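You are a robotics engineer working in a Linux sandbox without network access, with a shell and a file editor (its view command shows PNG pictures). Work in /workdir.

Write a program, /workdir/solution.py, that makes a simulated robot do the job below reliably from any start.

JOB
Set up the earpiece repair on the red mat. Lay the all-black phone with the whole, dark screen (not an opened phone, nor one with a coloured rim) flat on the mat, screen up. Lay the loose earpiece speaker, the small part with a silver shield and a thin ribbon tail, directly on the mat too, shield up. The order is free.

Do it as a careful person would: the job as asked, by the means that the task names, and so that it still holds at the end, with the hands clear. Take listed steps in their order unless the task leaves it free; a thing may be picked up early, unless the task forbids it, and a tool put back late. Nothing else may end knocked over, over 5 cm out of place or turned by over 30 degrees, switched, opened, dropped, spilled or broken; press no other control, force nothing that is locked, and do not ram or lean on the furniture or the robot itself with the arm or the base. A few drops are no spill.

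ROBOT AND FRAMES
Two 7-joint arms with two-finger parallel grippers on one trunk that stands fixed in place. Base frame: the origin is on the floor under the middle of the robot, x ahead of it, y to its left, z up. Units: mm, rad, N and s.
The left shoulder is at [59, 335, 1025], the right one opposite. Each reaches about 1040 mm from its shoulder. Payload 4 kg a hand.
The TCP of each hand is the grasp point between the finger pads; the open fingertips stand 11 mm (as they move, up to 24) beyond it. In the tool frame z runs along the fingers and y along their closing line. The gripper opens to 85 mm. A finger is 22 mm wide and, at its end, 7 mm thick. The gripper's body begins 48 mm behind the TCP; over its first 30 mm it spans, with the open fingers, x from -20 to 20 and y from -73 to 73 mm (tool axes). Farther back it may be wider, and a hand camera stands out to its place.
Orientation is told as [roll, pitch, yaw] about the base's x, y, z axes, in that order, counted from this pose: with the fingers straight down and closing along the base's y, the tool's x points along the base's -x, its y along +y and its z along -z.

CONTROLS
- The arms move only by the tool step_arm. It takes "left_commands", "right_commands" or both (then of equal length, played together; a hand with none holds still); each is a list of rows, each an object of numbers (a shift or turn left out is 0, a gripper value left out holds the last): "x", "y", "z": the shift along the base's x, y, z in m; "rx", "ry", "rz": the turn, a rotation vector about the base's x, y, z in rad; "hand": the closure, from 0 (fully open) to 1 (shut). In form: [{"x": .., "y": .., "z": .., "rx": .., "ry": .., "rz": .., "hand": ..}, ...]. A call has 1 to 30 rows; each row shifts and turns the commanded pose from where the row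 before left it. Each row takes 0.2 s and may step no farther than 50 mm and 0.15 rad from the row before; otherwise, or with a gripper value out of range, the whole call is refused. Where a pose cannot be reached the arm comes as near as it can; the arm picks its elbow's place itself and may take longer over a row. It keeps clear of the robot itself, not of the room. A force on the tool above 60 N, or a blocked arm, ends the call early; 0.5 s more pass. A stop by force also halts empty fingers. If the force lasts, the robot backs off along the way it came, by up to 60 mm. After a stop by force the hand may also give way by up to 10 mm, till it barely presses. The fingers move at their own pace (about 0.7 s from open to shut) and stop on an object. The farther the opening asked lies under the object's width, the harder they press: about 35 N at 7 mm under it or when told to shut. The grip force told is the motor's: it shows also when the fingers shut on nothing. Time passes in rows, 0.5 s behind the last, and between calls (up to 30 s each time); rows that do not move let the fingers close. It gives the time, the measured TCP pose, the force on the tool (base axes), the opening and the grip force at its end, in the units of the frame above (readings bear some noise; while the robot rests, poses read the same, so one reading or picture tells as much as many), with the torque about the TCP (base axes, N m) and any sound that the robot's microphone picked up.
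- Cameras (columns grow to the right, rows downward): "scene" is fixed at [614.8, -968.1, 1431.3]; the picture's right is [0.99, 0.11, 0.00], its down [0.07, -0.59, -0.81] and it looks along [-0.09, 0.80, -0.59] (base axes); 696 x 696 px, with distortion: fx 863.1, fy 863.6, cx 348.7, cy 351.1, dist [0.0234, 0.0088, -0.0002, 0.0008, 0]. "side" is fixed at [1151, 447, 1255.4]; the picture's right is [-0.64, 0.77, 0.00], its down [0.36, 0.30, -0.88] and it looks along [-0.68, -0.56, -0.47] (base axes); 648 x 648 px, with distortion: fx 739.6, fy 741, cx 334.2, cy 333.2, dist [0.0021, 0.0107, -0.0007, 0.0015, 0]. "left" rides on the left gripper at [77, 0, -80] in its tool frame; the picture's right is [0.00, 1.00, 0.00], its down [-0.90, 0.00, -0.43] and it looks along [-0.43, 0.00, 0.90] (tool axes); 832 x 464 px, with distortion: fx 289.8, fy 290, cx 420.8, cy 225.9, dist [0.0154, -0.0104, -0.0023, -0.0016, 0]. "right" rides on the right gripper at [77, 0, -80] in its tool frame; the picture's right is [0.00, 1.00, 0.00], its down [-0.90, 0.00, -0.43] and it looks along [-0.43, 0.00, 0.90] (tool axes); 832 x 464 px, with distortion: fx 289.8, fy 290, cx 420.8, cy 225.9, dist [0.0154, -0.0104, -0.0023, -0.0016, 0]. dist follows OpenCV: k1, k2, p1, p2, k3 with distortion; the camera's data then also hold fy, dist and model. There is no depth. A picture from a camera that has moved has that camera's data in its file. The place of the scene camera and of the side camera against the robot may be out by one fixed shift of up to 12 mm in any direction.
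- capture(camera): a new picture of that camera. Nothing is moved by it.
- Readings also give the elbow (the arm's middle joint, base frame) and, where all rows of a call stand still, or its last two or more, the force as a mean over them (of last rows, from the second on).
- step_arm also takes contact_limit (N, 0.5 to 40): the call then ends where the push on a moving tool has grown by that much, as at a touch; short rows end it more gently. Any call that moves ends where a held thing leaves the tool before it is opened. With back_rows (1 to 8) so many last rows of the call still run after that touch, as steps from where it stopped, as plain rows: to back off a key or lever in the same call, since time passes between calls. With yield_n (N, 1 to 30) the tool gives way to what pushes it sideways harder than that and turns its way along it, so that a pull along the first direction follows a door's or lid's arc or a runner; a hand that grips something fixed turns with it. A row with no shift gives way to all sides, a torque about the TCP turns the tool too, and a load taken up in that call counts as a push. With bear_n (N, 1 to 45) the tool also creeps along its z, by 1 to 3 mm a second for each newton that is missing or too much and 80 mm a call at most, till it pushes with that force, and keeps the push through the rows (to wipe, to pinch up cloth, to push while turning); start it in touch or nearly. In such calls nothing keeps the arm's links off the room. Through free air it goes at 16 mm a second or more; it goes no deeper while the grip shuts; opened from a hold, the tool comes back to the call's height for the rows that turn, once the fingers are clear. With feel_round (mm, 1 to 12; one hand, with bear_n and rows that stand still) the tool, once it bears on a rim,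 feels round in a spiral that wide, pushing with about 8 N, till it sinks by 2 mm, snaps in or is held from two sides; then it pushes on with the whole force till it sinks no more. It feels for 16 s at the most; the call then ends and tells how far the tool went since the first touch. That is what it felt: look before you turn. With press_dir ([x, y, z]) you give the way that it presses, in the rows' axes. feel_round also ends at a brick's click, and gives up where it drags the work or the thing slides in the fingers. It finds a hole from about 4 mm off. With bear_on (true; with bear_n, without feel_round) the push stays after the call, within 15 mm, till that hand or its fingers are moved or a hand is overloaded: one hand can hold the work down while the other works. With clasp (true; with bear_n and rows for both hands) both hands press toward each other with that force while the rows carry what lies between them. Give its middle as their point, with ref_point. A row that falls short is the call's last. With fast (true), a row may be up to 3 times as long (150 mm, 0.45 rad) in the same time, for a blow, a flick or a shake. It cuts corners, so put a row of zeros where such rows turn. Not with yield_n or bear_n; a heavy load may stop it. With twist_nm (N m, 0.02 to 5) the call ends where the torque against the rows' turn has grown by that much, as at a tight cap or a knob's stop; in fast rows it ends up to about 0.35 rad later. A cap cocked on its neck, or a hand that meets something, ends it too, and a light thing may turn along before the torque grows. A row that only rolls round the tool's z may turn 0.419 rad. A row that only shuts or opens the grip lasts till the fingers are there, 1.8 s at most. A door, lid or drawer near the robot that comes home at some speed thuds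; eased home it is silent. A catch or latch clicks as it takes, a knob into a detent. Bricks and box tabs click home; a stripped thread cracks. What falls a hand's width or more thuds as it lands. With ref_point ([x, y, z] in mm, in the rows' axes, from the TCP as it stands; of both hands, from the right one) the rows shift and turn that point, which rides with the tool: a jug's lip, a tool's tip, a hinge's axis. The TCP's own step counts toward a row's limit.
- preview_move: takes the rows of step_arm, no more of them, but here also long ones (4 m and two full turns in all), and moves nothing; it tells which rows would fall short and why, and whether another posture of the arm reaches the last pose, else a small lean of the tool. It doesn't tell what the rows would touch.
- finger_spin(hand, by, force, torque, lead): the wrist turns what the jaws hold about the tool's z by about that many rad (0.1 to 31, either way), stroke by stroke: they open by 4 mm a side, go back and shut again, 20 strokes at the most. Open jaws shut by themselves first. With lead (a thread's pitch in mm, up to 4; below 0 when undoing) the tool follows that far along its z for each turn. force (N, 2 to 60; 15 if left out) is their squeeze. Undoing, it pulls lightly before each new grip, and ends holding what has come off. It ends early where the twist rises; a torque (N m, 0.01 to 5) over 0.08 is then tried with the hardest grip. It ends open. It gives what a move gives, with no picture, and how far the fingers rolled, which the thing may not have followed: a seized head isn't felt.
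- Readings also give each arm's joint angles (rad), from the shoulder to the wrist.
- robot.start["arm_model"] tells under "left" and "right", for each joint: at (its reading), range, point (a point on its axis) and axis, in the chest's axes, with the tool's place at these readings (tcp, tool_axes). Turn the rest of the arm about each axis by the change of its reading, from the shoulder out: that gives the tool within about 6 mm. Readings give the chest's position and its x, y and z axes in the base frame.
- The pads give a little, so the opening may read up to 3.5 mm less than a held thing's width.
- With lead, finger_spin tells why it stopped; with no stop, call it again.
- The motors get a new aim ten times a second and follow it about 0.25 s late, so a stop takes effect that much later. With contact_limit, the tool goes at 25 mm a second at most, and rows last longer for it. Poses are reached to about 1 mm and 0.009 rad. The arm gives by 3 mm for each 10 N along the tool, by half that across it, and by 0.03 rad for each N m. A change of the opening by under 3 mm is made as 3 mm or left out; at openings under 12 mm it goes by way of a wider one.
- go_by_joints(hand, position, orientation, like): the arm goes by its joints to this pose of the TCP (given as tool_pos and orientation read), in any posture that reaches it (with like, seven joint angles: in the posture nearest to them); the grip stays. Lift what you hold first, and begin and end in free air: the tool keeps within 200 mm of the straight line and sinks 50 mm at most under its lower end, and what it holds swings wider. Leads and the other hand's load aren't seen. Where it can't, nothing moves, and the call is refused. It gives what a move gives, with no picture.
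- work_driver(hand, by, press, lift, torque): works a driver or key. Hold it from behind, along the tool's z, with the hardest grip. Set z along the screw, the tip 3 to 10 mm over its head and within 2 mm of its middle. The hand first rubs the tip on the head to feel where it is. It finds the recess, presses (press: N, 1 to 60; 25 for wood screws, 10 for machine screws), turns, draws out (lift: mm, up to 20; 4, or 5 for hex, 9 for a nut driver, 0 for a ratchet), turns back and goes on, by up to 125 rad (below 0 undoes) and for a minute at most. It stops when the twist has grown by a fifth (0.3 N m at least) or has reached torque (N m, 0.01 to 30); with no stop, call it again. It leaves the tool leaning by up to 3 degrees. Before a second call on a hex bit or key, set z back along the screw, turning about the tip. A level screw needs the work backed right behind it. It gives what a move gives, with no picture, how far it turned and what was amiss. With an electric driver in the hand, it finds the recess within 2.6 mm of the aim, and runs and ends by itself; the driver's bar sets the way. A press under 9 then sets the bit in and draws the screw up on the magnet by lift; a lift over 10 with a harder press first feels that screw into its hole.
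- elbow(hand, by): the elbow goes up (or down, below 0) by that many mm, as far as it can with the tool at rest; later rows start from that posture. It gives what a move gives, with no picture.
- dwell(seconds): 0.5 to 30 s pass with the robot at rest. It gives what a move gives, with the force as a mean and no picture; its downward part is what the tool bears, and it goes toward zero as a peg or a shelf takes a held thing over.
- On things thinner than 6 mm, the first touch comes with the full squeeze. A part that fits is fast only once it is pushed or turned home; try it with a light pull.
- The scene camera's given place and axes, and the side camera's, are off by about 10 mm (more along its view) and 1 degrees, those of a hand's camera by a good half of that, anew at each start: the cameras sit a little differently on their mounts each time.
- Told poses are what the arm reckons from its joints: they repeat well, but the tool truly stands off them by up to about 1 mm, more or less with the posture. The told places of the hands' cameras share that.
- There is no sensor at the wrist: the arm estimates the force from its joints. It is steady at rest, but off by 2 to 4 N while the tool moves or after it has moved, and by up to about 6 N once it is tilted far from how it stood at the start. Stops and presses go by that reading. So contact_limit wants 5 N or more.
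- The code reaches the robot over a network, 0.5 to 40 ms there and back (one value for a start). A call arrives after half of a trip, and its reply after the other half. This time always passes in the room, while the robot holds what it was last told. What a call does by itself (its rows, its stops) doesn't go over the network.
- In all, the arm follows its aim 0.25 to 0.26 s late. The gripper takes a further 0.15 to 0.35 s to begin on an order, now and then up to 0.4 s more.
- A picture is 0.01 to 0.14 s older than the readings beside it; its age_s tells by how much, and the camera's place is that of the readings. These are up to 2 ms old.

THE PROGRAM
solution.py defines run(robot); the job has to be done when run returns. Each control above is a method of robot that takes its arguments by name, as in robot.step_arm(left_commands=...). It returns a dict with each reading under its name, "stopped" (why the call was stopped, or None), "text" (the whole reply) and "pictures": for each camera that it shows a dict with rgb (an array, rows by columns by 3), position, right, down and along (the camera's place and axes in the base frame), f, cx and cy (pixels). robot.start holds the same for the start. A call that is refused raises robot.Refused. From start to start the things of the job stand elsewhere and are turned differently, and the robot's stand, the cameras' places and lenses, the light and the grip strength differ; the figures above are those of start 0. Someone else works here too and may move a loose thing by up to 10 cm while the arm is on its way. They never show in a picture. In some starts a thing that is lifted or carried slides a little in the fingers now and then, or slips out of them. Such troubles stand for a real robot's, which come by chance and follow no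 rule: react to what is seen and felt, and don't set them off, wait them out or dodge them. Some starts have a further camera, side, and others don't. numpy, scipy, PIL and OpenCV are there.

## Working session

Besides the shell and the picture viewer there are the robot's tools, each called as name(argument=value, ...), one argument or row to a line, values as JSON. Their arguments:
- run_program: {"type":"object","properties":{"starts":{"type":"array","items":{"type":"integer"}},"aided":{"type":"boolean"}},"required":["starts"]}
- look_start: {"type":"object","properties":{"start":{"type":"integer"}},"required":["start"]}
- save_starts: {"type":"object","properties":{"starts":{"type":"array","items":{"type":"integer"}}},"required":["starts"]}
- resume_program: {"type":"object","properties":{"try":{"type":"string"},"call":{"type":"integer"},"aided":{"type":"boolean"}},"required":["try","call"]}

Start 0 reads:
clock: 0.0
left_tool_pos: [593.4, 202.7, 939.9]
left_orientation: [0.002, 0.0, 0.0]
left_wrist_force: [0.0, 0.0, 0.0]
left_moment: [0.0, 0.0, 0.0]
left_width: 85.0
left_grasp_force: 0.1
left_joint angles: [-0.185, 0.805, -0.859, 1.26, 0.595, 1.333, 2.491]
left_elbow: [353.1, 392.0, 1320.1]
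right_tool_pos: [403.3, -654.7, 964.4]
right_orientation: [0.0, 0.0, 0.002]
right_wrist_force: [0.0, 0.0, 0.0]
right_moment: [0.0, 0.0, 0.0]
right_width: 85.0
right_grasp_force: 0.1
right_joint angles: [-0.717, 0.457, 0.065, 1.536, -0.031, 1.15, -2.351]
right_elbow: [197.0, -455.9, 1402.2]
chest position: [-0.2, -0.1, 1024.9]
chest axes: [[1.0, 0.0, 0.0], [0.0, 1.0, 0.0], [0.0, 0.0, 1.0]]
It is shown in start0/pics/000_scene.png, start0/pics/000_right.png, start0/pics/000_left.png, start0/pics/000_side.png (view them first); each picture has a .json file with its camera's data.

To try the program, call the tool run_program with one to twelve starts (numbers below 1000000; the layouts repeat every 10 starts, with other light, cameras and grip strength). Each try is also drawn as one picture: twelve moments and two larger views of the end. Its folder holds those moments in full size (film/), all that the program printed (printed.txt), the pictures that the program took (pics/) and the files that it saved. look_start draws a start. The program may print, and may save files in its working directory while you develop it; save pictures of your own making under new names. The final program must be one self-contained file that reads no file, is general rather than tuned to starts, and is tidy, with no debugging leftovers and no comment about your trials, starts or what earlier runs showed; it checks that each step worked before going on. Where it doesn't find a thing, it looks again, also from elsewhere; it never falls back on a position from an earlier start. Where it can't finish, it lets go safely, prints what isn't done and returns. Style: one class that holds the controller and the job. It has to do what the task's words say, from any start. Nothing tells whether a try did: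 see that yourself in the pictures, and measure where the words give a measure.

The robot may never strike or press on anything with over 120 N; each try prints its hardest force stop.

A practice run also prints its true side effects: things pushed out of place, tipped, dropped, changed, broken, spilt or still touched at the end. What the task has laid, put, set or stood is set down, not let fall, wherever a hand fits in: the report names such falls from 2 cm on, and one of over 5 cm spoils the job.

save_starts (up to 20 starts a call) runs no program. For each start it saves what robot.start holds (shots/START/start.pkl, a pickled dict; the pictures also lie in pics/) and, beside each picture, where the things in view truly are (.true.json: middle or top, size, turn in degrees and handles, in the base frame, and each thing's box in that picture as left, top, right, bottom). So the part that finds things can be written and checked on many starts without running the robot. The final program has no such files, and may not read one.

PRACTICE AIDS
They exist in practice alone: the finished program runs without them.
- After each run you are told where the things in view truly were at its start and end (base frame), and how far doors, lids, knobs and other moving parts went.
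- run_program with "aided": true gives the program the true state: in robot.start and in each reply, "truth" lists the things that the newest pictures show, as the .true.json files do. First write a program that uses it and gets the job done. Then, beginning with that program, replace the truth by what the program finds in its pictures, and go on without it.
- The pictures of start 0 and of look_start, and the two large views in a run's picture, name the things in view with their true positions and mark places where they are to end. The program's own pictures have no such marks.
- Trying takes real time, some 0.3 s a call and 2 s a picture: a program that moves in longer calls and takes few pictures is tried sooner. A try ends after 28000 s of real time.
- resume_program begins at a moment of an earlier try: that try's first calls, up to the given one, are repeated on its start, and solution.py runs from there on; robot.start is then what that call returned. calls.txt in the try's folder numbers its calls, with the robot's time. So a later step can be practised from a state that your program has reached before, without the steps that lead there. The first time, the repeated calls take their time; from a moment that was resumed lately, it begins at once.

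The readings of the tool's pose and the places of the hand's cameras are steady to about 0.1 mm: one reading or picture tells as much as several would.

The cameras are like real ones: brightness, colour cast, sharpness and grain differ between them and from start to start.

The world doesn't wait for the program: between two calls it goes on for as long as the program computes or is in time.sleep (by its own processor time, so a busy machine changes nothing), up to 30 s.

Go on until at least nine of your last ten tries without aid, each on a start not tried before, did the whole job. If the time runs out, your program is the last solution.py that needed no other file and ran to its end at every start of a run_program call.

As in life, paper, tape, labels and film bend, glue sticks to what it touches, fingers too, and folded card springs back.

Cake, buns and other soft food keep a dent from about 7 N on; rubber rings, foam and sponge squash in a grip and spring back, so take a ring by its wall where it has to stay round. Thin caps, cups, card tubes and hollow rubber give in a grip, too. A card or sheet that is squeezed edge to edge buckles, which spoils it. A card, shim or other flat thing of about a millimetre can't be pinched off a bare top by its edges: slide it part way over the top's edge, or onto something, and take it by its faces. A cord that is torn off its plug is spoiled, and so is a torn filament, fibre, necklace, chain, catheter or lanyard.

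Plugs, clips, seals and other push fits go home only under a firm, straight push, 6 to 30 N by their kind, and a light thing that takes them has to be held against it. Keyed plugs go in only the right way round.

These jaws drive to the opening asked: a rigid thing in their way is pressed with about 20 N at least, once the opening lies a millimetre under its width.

```bash
cd /workdir; ls -laR . | head -60; cat start0/pics/*.json; nproc; free -g; python3 -c "import sys, numpy, scipy, cv2, PIL; print(sys.version, numpy.__version__, scipy.__version__, cv2.__version__)"; pip list 2>/dev/null
```

```text
.:
total 16
drwxr-xr-x  4 agent agent 4096 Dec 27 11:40 .
drwxr-xr-x 22 root  root  4096 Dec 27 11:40 ..
drwxr-xr-x  2 agent agent 4096 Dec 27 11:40 pics
drwxr-xr-x  3 agent agent 4096 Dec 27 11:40 start0

./pics:
total 8
drwxr-xr-x 2 agent agent 4096 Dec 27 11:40 .
drwxr-xr-x 4 agent agent 4096 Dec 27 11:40 ..

./start0:
total 12
drwxr-xr-x 3 agent agent 4096 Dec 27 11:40 .
drwxr-xr-x 4 agent agent 4096 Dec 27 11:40 ..
drwxr-xr-x 2 agent agent 4096 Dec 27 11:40 pics

./start0/pics:
total 2336
drwxr-xr-x 2 agent agent   4096 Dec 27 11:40 .
drwxr-xr-x 3 agent agent   4096 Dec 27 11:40 ..
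-rw-r--r-- 1 agent agent    273 Jan  1  1970 000_left.json
-rw-r--r-- 1 agent agent 507538 Jan  1  1970 000_left.png
-rw-r--r-- 1 agent agent    274 Jan  1  1970 000_right.json
-rw-r--r-- 1 agent agent 518900 Jan  1  1970 000_right.png
-rw-r--r-- 1 agent agent    273 Jan  1  1970 000_scene.json
-rw-r--r-- 1 agent agent 733988 Jan  1  1970 000_scene.png
-rw-r--r-- 1 agent agent    273 Jan  1  1970 000_side.json
-rw-r--r-- 1 agent agent 599418 Jan  1  1970 000_side.png
{"position": [516.6, 202.9, 1019.9], "right": [-0.0003, 1.0, 0.0021], "down": [0.9031, -0.0006, 0.4295], "along": [0.4295, 0.002, -0.9031], "f": 289.8, "cx": 420.8, "cy": 225.9, "fy": 290.0, "dist": [0.0154, -0.0104, -0.0023, -0.0016, 0], "model": "radial", "age_s": 0.035}{"position": [327.0, -655.8, 1044.1], "right": [-0.0018, 1.0, 0.0017], "down": [0.9032, 0.0009, 0.4293], "along": [0.4293, 0.0023, -0.9032], "f": 289.8, "cx": 420.8, "cy": 225.9, "fy": 290.0, "dist": [0.0154, -0.0104, -0.0023, -0.0016, 0], "model": "radial", "age_s": 0.028}{"position": [614.8, -968.1, 1431.3], "right": [0.9934, 0.1146, 0.0], "down": [0.0675, -0.5854, -0.808], "along": [-0.0926, 0.8026, -0.5892], "f": 863.1, "cx": 348.7, "cy": 351.1, "fy": 863.6, "dist": [0.0234, 0.0088, -0.0002, 0.0008, 0], "model": "radial", "age_s": 0.031}{"position": [1151.0, 447.0, 1255.4], "right": [-0.6384, 0.7697, 0.0], "down": [0.365, 0.3027, -0.8804], "along": [-0.6777, -0.562, -0.4742], "f": 739.6, "cx": 334.2, "cy": 333.2, "fy": 741.0, "dist": [0.0021, 0.0107, -0.0007, 0.0015, 0], "model": "radial", "age_s": 0.024}2
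               total        used        free      shared  buff/cache   available
Mem:               3           0           3           0           0           3
Swap:              0           0           0
3.13.15 (main, Aug  5 2026, 12:25:43) [GCC 15.3.0] 2.3.5 1.16.1 4.12.0
```

View /workdir/start0/pics/000_scene.png

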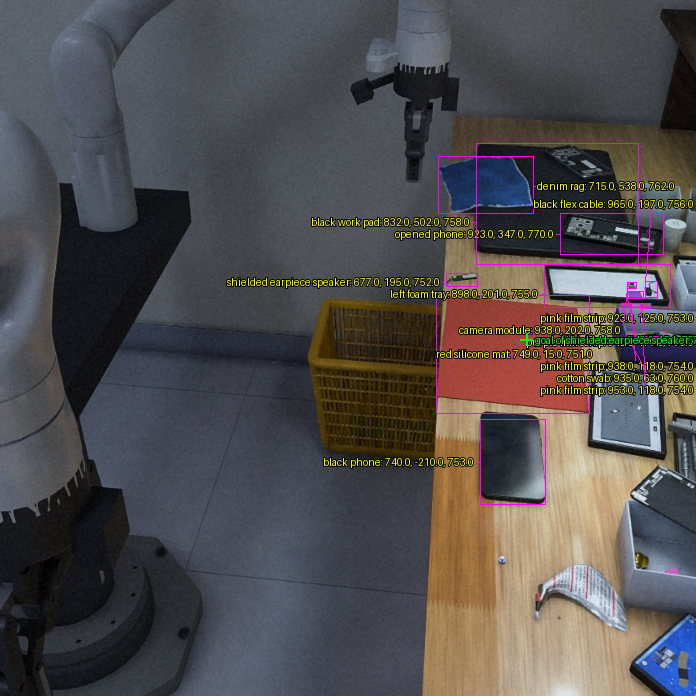

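View /workdir/start0/pics/000_right.png

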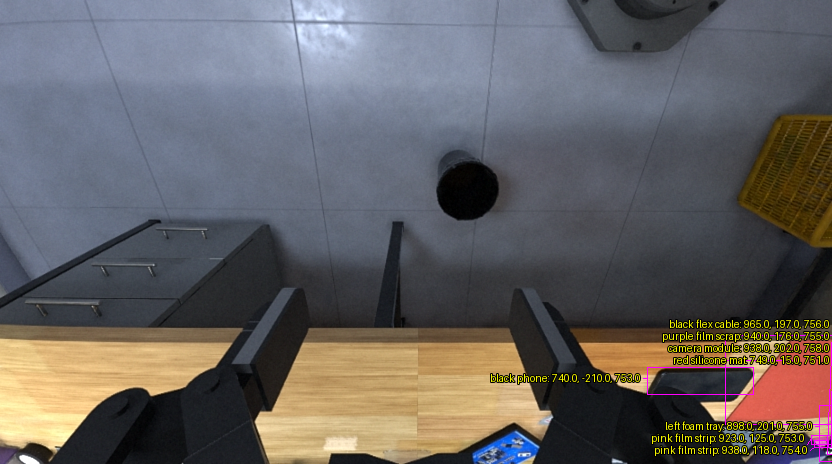

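View /workdir/start0/pics/000_left.png

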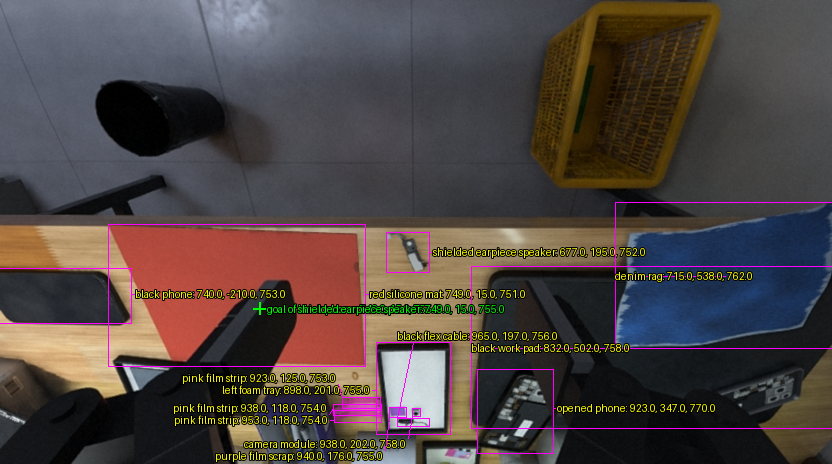

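View /workdir/start0/pics/000_side.png

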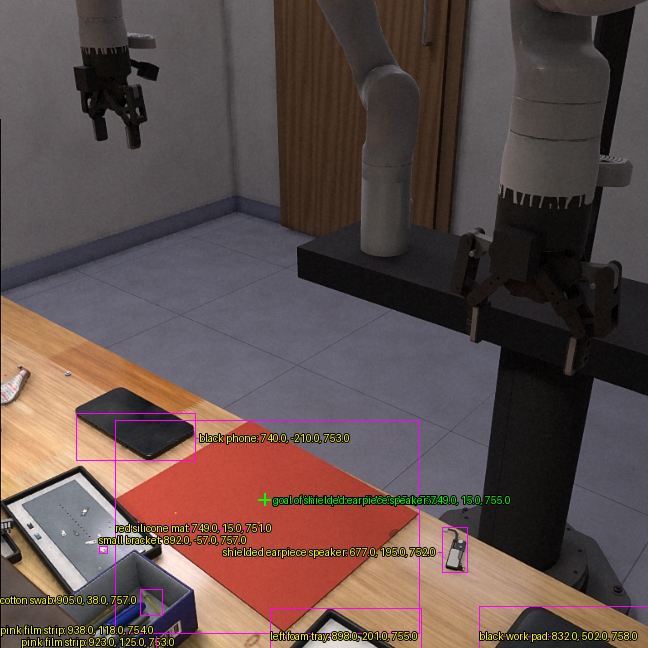

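save_starts(
  starts=[0,1,2,3,4,5,6,7,8,9,10,11,12,13,14,15,16,17,18,19],
)

```text
shots/0: start.pkl, pics/000_scene.true.json, pics/000_right.true.json, pics/000_left.true.json, pics/000_side.true.json
shots/1: start.pkl, pics/000_scene.true.json, pics/000_right.true.json, pics/000_left.true.json, pics/000_side.true.json
shots/2: start.pkl, pics/000_scene.true.json, pics/000_right.true.json, pics/000_left.true.json, pics/000_side.true.json
shots/3: start.pkl, pics/000_scene.true.json, pics/000_right.true.json, pics/000_left.true.json, pics/000_side.true.json
shots/4: start.pkl, pics/000_scene.true.json, pics/000_right.true.json, pics/000_left.true.json, pics/000_side.true.json
shots/5: start.pkl, pics/000_scene.true.json, pics/000_right.true.json, pics/000_left.true.json, pics/000_side.true.json
shots/6: start.pkl, pics/000_scene.true.json, pics/000_right.true.json, pics/000_left.true.json, pics/000_side.true.json
shots/7: start.pkl, pics/000_scene.true.json, pics/000_right.true.json, pics/000_left.true.json, pics/000_side.true.json
shots/8: start.pkl, pics/000_scene.true.json, pics/000_right.true.json, pics/000_left.true.json, pics/000_side.true.json
shots/9: start.pkl, pics/000_scene.true.json, pics/000_right.true.json, pics/000_left.true.json, pics/000_side.true.json
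shots/10: start.pkl, pics/000_scene.true.json, pics/000_right.true.json, pics/000_left.true.json, pics/000_side.true.json
shots/11: start.pkl, pics/000_scene.true.json, pics/000_right.true.json, pics/000_left.true.json, pics/000_side.true.json
shots/12: start.pkl, pics/000_scene.true.json, pics/000_right.true.json, pics/000_left.true.json, pics/000_side.true.json
shots/13: start.pkl, pics/000_scene.true.json, pics/000_right.true.json, pics/000_left.true.json, pics/000_side.true.json
shots/14: start.pkl, pics/000_scene.true.json, pics/000_right.true.json, pics/000_left.true.json, pics/000_side.true.json
shots/15: start.pkl, pics/000_scene.true.json, pics/000_right.true.json, pics/000_left.true.json, pics/000_side.true.json
shots/16: start.pkl, pics/000_scene.true.json, pics/000_right.true.json, pics/000_left.true.json, pics/000_side.true.json
shots/17: start.pkl, pics/000_scene.true.json, pics/000_right.true.json, pics/000_left.true.json, pics/000_side.true.json
shots/18: start.pkl, pics/000_scene.true.json, pics/000_right.true.json, pics/000_left.true.json, pics/000_side.true.json
shots/19: start.pkl, pics/000_scene.true.json, pics/000_right.true.json, pics/000_left.true.json, pics/000_side.true.json
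```

```bash
cd /workdir; ls shots/0 shots/0/pics; python3 -c "
import pickle,json
s=pickle.load(open('shots/0/start.pkl','rb'))
for k,v in s.items():
    if k=='pictures':
        for c,p in v.items(): print(c,{a:(b if a!='rgb' else b.shape) for a,b in p.items()})
    else: print(k,':',v)
"; cat shots/0/pics/000_scene.true.json
```

```text
shots/0:
pics
start.pkl

shots/0/pics:
000_left.json
000_left.png
000_left.true.json
000_right.json
000_right.png
000_right.true.json
000_scene.json
000_scene.png
000_scene.true.json
000_side.json
000_side.png
000_side.true.json
stopped : None
text : clock: 0.0
left_tool_pos: [593.4, 202.7, 939.9]
left_orientation: [0.002, 0.0, 0.0]
left_wrist_force: [0.0, 0.0, 0.0]
left_moment: [0.0, 0.0, 0.0]
left_width: 85.0
left_grasp_force: 0.1
left_joint angles: [-0.185, 0.805, -0.859, 1.26, 0.595, 1.333, 2.491]
left_elbow: [353.1, 392.0, 1320.1]
right_tool_pos: [403.3, -654.7, 964.4]
right_orientation: [0.0, 0.0, 0.002]
right_wrist_force: [0.0, 0.0, 0.0]
right_moment: [0.0, 0.0, 0.0]
right_width: 85.0
right_grasp_force: 0.1
right_joint angles: [-0.717, 0.457, 0.065, 1.536, -0.031, 1.15, -2.351]
right_elbow: [197.0, -455.9, 1402.2]
chest position: [-0.2, -0.1, 1024.9]
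chest axes: [[1.0, 0.0, 0.0], [0.0, 1.0, 0.0], [0.0, 0.0, 1.0]]
clock : 0.0
left_tool_pos : [593.4, 202.7, 939.9]
left_orientation : [0.002, 0.0, 0.0]
left_wrist_force : [0.0, 0.0, 0.0]
left_moment : [0.0, 0.0, 0.0]
left_width : 85.0
left_grasp_force : 0.1
left_joint angles : [-0.185, 0.805, -0.859, 1.26, 0.595, 1.333, 2.491]
left_elbow : [353.1, 392.0, 1320.1]
right_tool_pos : [403.3, -654.7, 964.4]
right_orientation : [0.0, 0.0, 0.002]
right_wrist_force : [0.0, 0.0, 0.0]
right_moment : [0.0, 0.0, 0.0]
right_width : 85.0
right_grasp_force : 0.1
right_joint angles : [-0.717, 0.457, 0.065, 1.536, -0.031, 1.15, -2.351]
right_elbow : [197.0, -455.9, 1402.2]
chest position : [-0.2, -0.1, 1024.9]
chest axes : [[1.0, 0.0, 0.0], [0.0, 1.0, 0.0], [0.0, 0.0, 1.0]]
scene {'position': array([ 614.8, -968.1, 1431.3]), 'right': array([0.9934, 0.1146, 0.    ]), 'down': array([ 0.0675, -0.5854, -0.808 ]), 'along': array([-0.0926,  0.8026, -0.5892]), 'f': 863.1, 'cx': 348.7, 'cy': 351.1, 'fy': 863.6, 'dist': array([ 0.0234,  0.0088, -0.0002,  0.0008,  0.    ]), 'model': 'radial', 'age_s': 0.031, 'rgb': (696, 696, 3)}
right {'position': array([ 327. , -655.8, 1044.1]), 'right': array([-0.0018,  1.    ,  0.0017]), 'down': array([9.032e-01, 9.000e-04, 4.293e-01]), 'along': array([ 0.4293,  0.0023, -0.9032]), 'f': 289.8, 'cx': 420.8, 'cy': 225.9, 'fy': 290.0, 'dist': array([ 0.0154, -0.0104, -0.0023, -0.0016,  0.    ]), 'model': 'radial', 'age_s': 0.028, 'rgb': (464, 832, 3)}
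left {'position': array([ 516.6,  202.9, 1019.9]), 'right': array([-3.0e-04,  1.0e+00,  2.1e-03]), 'down': array([ 9.031e-01, -6.000e-04,  4.295e-01]), 'along': array([ 0.4295,  0.002 , -0.9031]), 'f': 289.8, 'cx': 420.8, 'cy': 225.9, 'fy': 290.0, 'dist': array([ 0.0154, -0.0104, -0.0023, -0.0016,  0.    ]), 'model': 'radial', 'age_s': 0.035, 'rgb': (464, 832, 3)}
side {'position': array([1151. ,  447. , 1255.4]), 'right': array([-0.6384,  0.7697,  0.    ]), 'down': array([ 0.365 ,  0.3027, -0.8804]), 'along': array([-0.6777, -0.562 , -0.4742]), 'f': 739.6, 'cx': 334.2, 'cy': 333.2, 'fy': 741.0, 'dist': array([ 0.0021,  0.0107, -0.0007,  0.0015,  0.    ]), 'model': 'radial', 'age_s': 0.024, 'rgb': (648, 648, 3)}
arm_model : {'left': {'at': [-0.18431, 0.80407, -0.85783, 1.25995, 0.59603, 1.33291, 2.49058], 'range': [[-3.05433, 3.05433], [-2.19911, 2.19911], [-3.05433, 3.05433], [0.03491, 2.53073], [-3.05433, 3.05433], [-2.04204, 2.04204], [-3.05433, 3.05433]], 'point': [[60.0, 330.0, -128.4], [59.0, 335.3, 0.0], [206.8, 369.3, 146.0], [353.2, 392.4, 295.4], [511.9, 265.0, 249.6], [593.7, 202.6, 224.6], [593.5, 202.6, 57.1]], 'axis': [[0.0, 0.0, -1.0], [-0.1833, 0.9831, 0.0], [0.708, 0.132, 0.6938], [0.396, 0.7391, -0.5448], [0.7732, -0.5885, -0.2363], [0.6058, 0.7956, 0.0008], [0.0, 0.001, -1.0]], 'slides': [False, False, False, False, False, False, False], 'tcp': [593.5, 202.7, -84.9], 'tool_axes': [[-1.0, -0.0002, 0.0], [-0.0002, 1.0, 0.001], [0.0, 0.001, -1.0]]}, 'right': {'at': [-0.71768, 0.45693, 0.0644, 1.53589, -0.03089, 1.1507, -2.35183], 'range': [[-3.05433, 3.05433], [-2.19911, 2.19911], [-3.05433, 3.05433], [0.03491, 2.53073], [-3.05433, 3.05433], [-2.04204, 2.04204], [-3.05433, 3.05433]], 'point': [[60.0, -330.0, -128.4], [56.5, -334.1, 0.0], [122.2, -399.9, 188.8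], [196.6, -456.4, 377.4], [335.2, -586.7, 292.1], [403.5, -655.1, 248.8], [403.5, -654.9, 81.3]], 'axis': [[0.0, 0.0, 1.0], [0.6576, 0.7533, 0.0], [-0.3323, 0.2901, -0.8974], [0.6998, 0.7138, -0.0284], [-0.6436, 0.6472, 0.4087], [0.709, 0.7052, -0.0001], [0.0007, -0.0005, 1.0]], 'slides': [False, False, False, False, False, False, False], 'tcp': [403.4, -654.8, -60.7], 'tool_axes': [[-1.0, -0.0017, 0.0007], [-0.0017, 1.0, 0.0005], [-0.0007, 0.0005, -1.0]]}}
{"time_s": 0.0, "things": [{"name": "black phone", "centre": [740.0, -210.0, 753.0], "size": [72.0, 147.0, 6.0], "yaw": 0.0, "tilt": 0, "foot_top_z": [750.0, 756.0], "box": [480, 419, 545, 504]}, {"name": "red silicone mat", "centre": [749.0, 15.0, 751.0], "size": [249.0, 194.0, 2.0], "yaw": -92.0, "tilt": 0, "foot_top_z": [750.0, 752.0], "box": [436, 295, 589, 413]}, {"name": "shielded earpiece speaker", "centre": [677.0, 195.0, 752.0], "size": [53.0, 30.0, 4.0], "yaw": -160.0, "tilt": 0, "foot_top_z": [750.0, 754.0], "box": [446, 273, 477, 286]}, {"name": "left foam tray", "centre": [898.0, 201.0, 755.0], "size": [92.0, 176.0, 11.0], "yaw": -89.0, "tilt": 0, "foot_top_z": [750.0, 761.0], "box": [544, 264, 670, 307]}, {"name": "pink film strip", "centre": [923.0, 125.0, 753.0], "size": [53.0, 13.0, 6.0], "yaw": -88.0, "tilt": 0, "foot_top_z": [750.0, 756.0], "box": [621, 303, 630, 307]}, {"name": "camera module", "centre": [938.0, 202.0, 758.0], "size": [10.0, 10.0, 6.0], "yaw": -80.0, "tilt": 0, "foot_top_z": [755.0, 760.0], "box": [627, 282, 636, 288]}, {"name": "purple film scrap", "centre": [940.0, 176.0, 755.0], "size": [22.0, 20.0, 1.0], "yaw": -86.0, "tilt": 0, "foot_top_z": [755.0, 756.0], "box": [627, 291, 643, 298]}, {"name": "cotton swab", "centre": [905.0, 38.0, 757.0], "size": [56.0, 4.0, 4.0], "yaw": -101.0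, "tilt": 90, "foot_top_z": [754.0, 760.0]}, {"name": "opened phone", "centre": [923.0, 347.0, 770.0], "size": [78.0, 160.0, 8.0], "yaw": -105.0, "tilt": 0, "foot_top_z": [766.0, 774.0], "box": [560, 213, 663, 254]}, {"name": "denim rag", "centre": [715.0, 538.0, 762.0], "corners": [[801.0, 440.0, 767.0], [770.0, 655.0, 767.0], [626.0, 636.0, 740.0], [655.0, 422.0, 752.0]], "top_z": 768.0, "own_corners": [[626.0, 636.0, 740.0], [655.0, 422.0, 752.0], [801.0, 440.0, 767.0], [770.0, 655.0, 767.0]], "lies_open": 1.0, "box": [438, 156, 533, 213]}, {"name": "pink film strip", "centre": [938.0, 118.0, 754.0], "size": [67.0, 13.0, 8.0], "yaw": -88.0, "tilt": 0, "foot_top_z": [750.0, 758.0], "box": [631, 303, 640, 307]}, {"name": "cotton swab", "centre": [935.0, 63.0, 760.0], "size": [66.0, 4.0, 4.0], "yaw": 19.0, "tilt": 7, "foot_top_z": [757.0, 763.0], "box": [627, 331, 666, 336]}, {"name": "black flex cable", "centre": [965.0, 197.0, 756.0], "size": [43.0, 17.0, 2.0], "yaw": -90.0, "tilt": 0, "foot_top_z": [755.0, 757.0], "box": [645, 281, 657, 297]}, {"name": "pink film strip", "centre": [953.0, 118.0, 754.0], "size": [67.0, 13.0, 9.0], "yaw": -88.0, "tilt": 0, "foot_top_z": [750.0, 759.0], "box": [641, 303, 650, 308]}, {"name": "black work pad", "centre": [832.0, 502.0, 758.0], "size": [440.0, 262.0, 16.0], "yaw": -90.0, "tilt": 0, "foot_top_z": [750.0, 766.0], "box": [476, 143, 638, 264]}, {"name": "small bracket", "centre": [892.0, -57.0, 757.0], "size": [8.0, 5.0, 1.0], "yaw": -80.0, "tilt": 0, "foot_top_z": [757.0, 758.0]}]}
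```

```bash
cd /workdir; python3 -c "
import pickle,json,glob
from PIL import Image
import numpy as np
for i in range(20):
    s=pickle.load(open(f'shots/{i}/start.pkl','rb'))
    print(i, s['left_tool_pos'], s['right_tool_pos'], s['chest position'], {c:(p['position'],p['rgb'].shape[:2],p['f']) for c,p in s['pictures'].items() if c in('scene','side')})
for cam in ['scene','left']:
  ims=[]
  for i in range(10):
    s=pickle.load(open(f'shots/{i}/start.pkl','rb'))
    ims.append(Image.fromarray(s['pictures'][cam]['rgb']))
  if cam=='scene':
    W=Image.new('RGB',(4*500,3*500))
    for i,im in enumerate(ims): W.paste(im.resize((500,500)),((i%4)*500,(i//4)*500))
  else:
    W=Image.new('RGB',(3*660,4*368))
    for i,im in enumerate(ims): W.paste(im.resize((660,368)),((i%3)*660,(i//3)*368))
  W.save(f'/tmp/{cam}.png')
"
```

```text
0 [593.4, 202.7, 939.9] [403.3, -654.7, 964.4] [-0.2, -0.1, 1024.9] {'scene': (array([ 614.8, -968.1, 1431.3]), (696, 696), 863.1), 'side': (array([1151. ,  447. , 1255.4]), (648, 648), 739.6)}
1 [572.3, 255.4, 948.7] [554.9, -292.2, 972.9] [-0.1, -0.0, 1024.9] {'scene': (array([1116.6, -395.4, 1308. ]), (696, 696), 740.6), 'side': (array([1012.7,  546. , 1186.9]), (648, 648), 761.1)}
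2 [510.7, 185.6, 992.9] [505.3, -201.1, 1041.0] [-0.0, -0.1, 1024.7] {'scene': (array([1224. ,  122.7, 1410.7]), (696, 696), 776.5), 'side': (array([ 865.1,  681.6, 1097.2]), (648, 648), 724.2)}
3 [557.9, 224.4, 939.5] [408.8, -649.1, 1023.8] [-0.1, -0.1, 1024.8] {'scene': (array([1194. ,  385.5, 1439.7]), (696, 696), 731.4), 'side': (array([1157.4, -916.1, 1273.3]), (648, 648), 548.9)}
4 [510.1, 184.3, 1025.5] [400.9, -658.5, 958.7] [0.0, -0.0, 1024.8] {'scene': (array([  70. , -763.4, 1391.6]), (696, 696), 807.7), 'side': (array([1155.3,  456.4, 1218.8]), (648, 648), 780.5)}
5 [502.5, 206.4, 967.6] [517.3, -167.8, 1029.9] [-0.0, -0.0, 1024.9] {'scene': (array([ 900.7,  483.1, 1324.3]), (696, 696), 894.4), 'side': (array([ 192.6, -621.8, 1077.8]), (648, 648), 715.8)}
6 [505.8, 197.3, 972.0] [404.9, -653.7, 984.8] [0.1, -0.0, 1024.7] {'scene': (array([ 881.5, -869.8, 1529.2]), (696, 696), 647.2), 'side': (array([ 807.3,  640.9, 1271. ]), (648, 648), 749.3)}
7 [495.2, 223.2, 993.8] [554.9, -292.1, 953.7] [-0.0, -0.1, 1024.7] {'scene': (array([1231.9, -329.6, 1336.8]), (696, 696), 751.8), 'side': (array([ 963.7,  632. , 1152.1]), (648, 648), 718.5)}
8 [566.9, 267.9, 938.2] [558.4, -284.4, 958.9] [0.0, -0.0, 1024.8] {'scene': (array([ 951.3, -543.4, 1308.8]), (696, 696), 771.8), 'side': (array([  233.1, -1038.4,  1146.5]), (648, 648), 883.2)}
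9 [503.0, 205.6, 987.3] [563.0, -281.6, 948.2] [0.1, -0.1, 1024.7] {'scene': (array([1123.2,  -27.5, 1501.1]), (696, 696), 744.4), 'side': (array([ 767.9,  659.1, 1083.1]), (648, 648), 853.1)}
10 [514.2, 175.3, 1041.9] [561.4, -279.0, 962.9] [0.0, 0.1, 1024.8] {'scene': (array([ 945.4,  481.6, 1356.7]), (696, 696), 767.3), 'side': (array([1054.5, -599. , 1171.1]), (648, 648), 802.9)}
11 [506.2, 195.4, 998.7] [510.3, -185.1, 1030.4] [-0.2, -0.1, 1024.8] {'scene': (array([ 773.5,  389.2, 1512.2]), (696, 696), 753.8), 'side': (array([ 163.5, -550.3, 1153.5]), (648, 648), 705.2)}
12 [517.2, 165.8, 961.6] [405.2, -653.7, 936.8] [-0.0, -0.1, 1024.8] {'scene': (array([1268.9, -439.1, 1563.1]), (696, 696), 550.5), 'side': (array([1154.8, -964.7, 1122.3]), (648, 648), 590.5)}
13 [486.5, 242.6, 1040.3] [537.9, -278.2, 978.8] [0.1, 0.1, 1024.9] {'scene': (array([ 827.8,  548.2, 1426.7]), (696, 696), 776.5), 'side': (array([ 846.5, -738.2, 1125.3]), (648, 648), 836.8)}
14 [513.5, 177.3, 981.7] [507.6, -193.9, 1021.3] [0.1, 0.0, 1024.6] {'scene': (array([1108.8,  408.3, 1277.1]), (696, 696), 788.9), 'side': (array([ 258.7, -587.8, 1173.1]), (648, 648), 729.7)}
15 [570.6, 260.3, 939.3] [500.4, -210.7, 978.1] [-0.2, 0.1, 1024.8] {'scene': (array([ 898. ,  560. , 1298.2]), (696, 696), 929.9), 'side': (array([ 935. , -663.1, 1092.1]), (648, 648), 849.8)}
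16 [503.6, 204.2, 973.7] [563.4, -275.4, 938.9] [0.0, -0.1, 1024.8] {'scene': (array([1113.3,   93.5, 1512.2]), (696, 696), 786.8), 'side': (array([ 158.3, -541.7, 1057.6]), (648, 648), 644.2)}
17 [510.2, 185.5, 1039.6] [404.8, -653.6, 971.5] [-0.0, 0.1, 1024.9] {'scene': (array([1269.2,  174.5, 1496.5]), (696, 696), 719.9), 'side': (array([ 847.3,  677.8, 1140.9]), (648, 648), 757.6)}
18 [498.8, 214.4, 1019.5] [511.1, -185.0, 1018.9] [0.1, -0.0, 1024.6] {'scene': (array([ 717.4, -495.3, 1482.4]), (696, 696), 706.3), 'side': (array([ 802.9,  639.4, 1156. ]), (648, 648), 716.7)}
19 [515.8, 171.4, 949.3] [509.8, -189.0, 1031.4] [0.0, 0.1, 1024.8] {'scene': (array([1062.6, -485.8, 1385. ]), (696, 696), 810.5), 'side': (array([1158. ,  456.1, 1137.8]), (648, 648), 774.5)}
```

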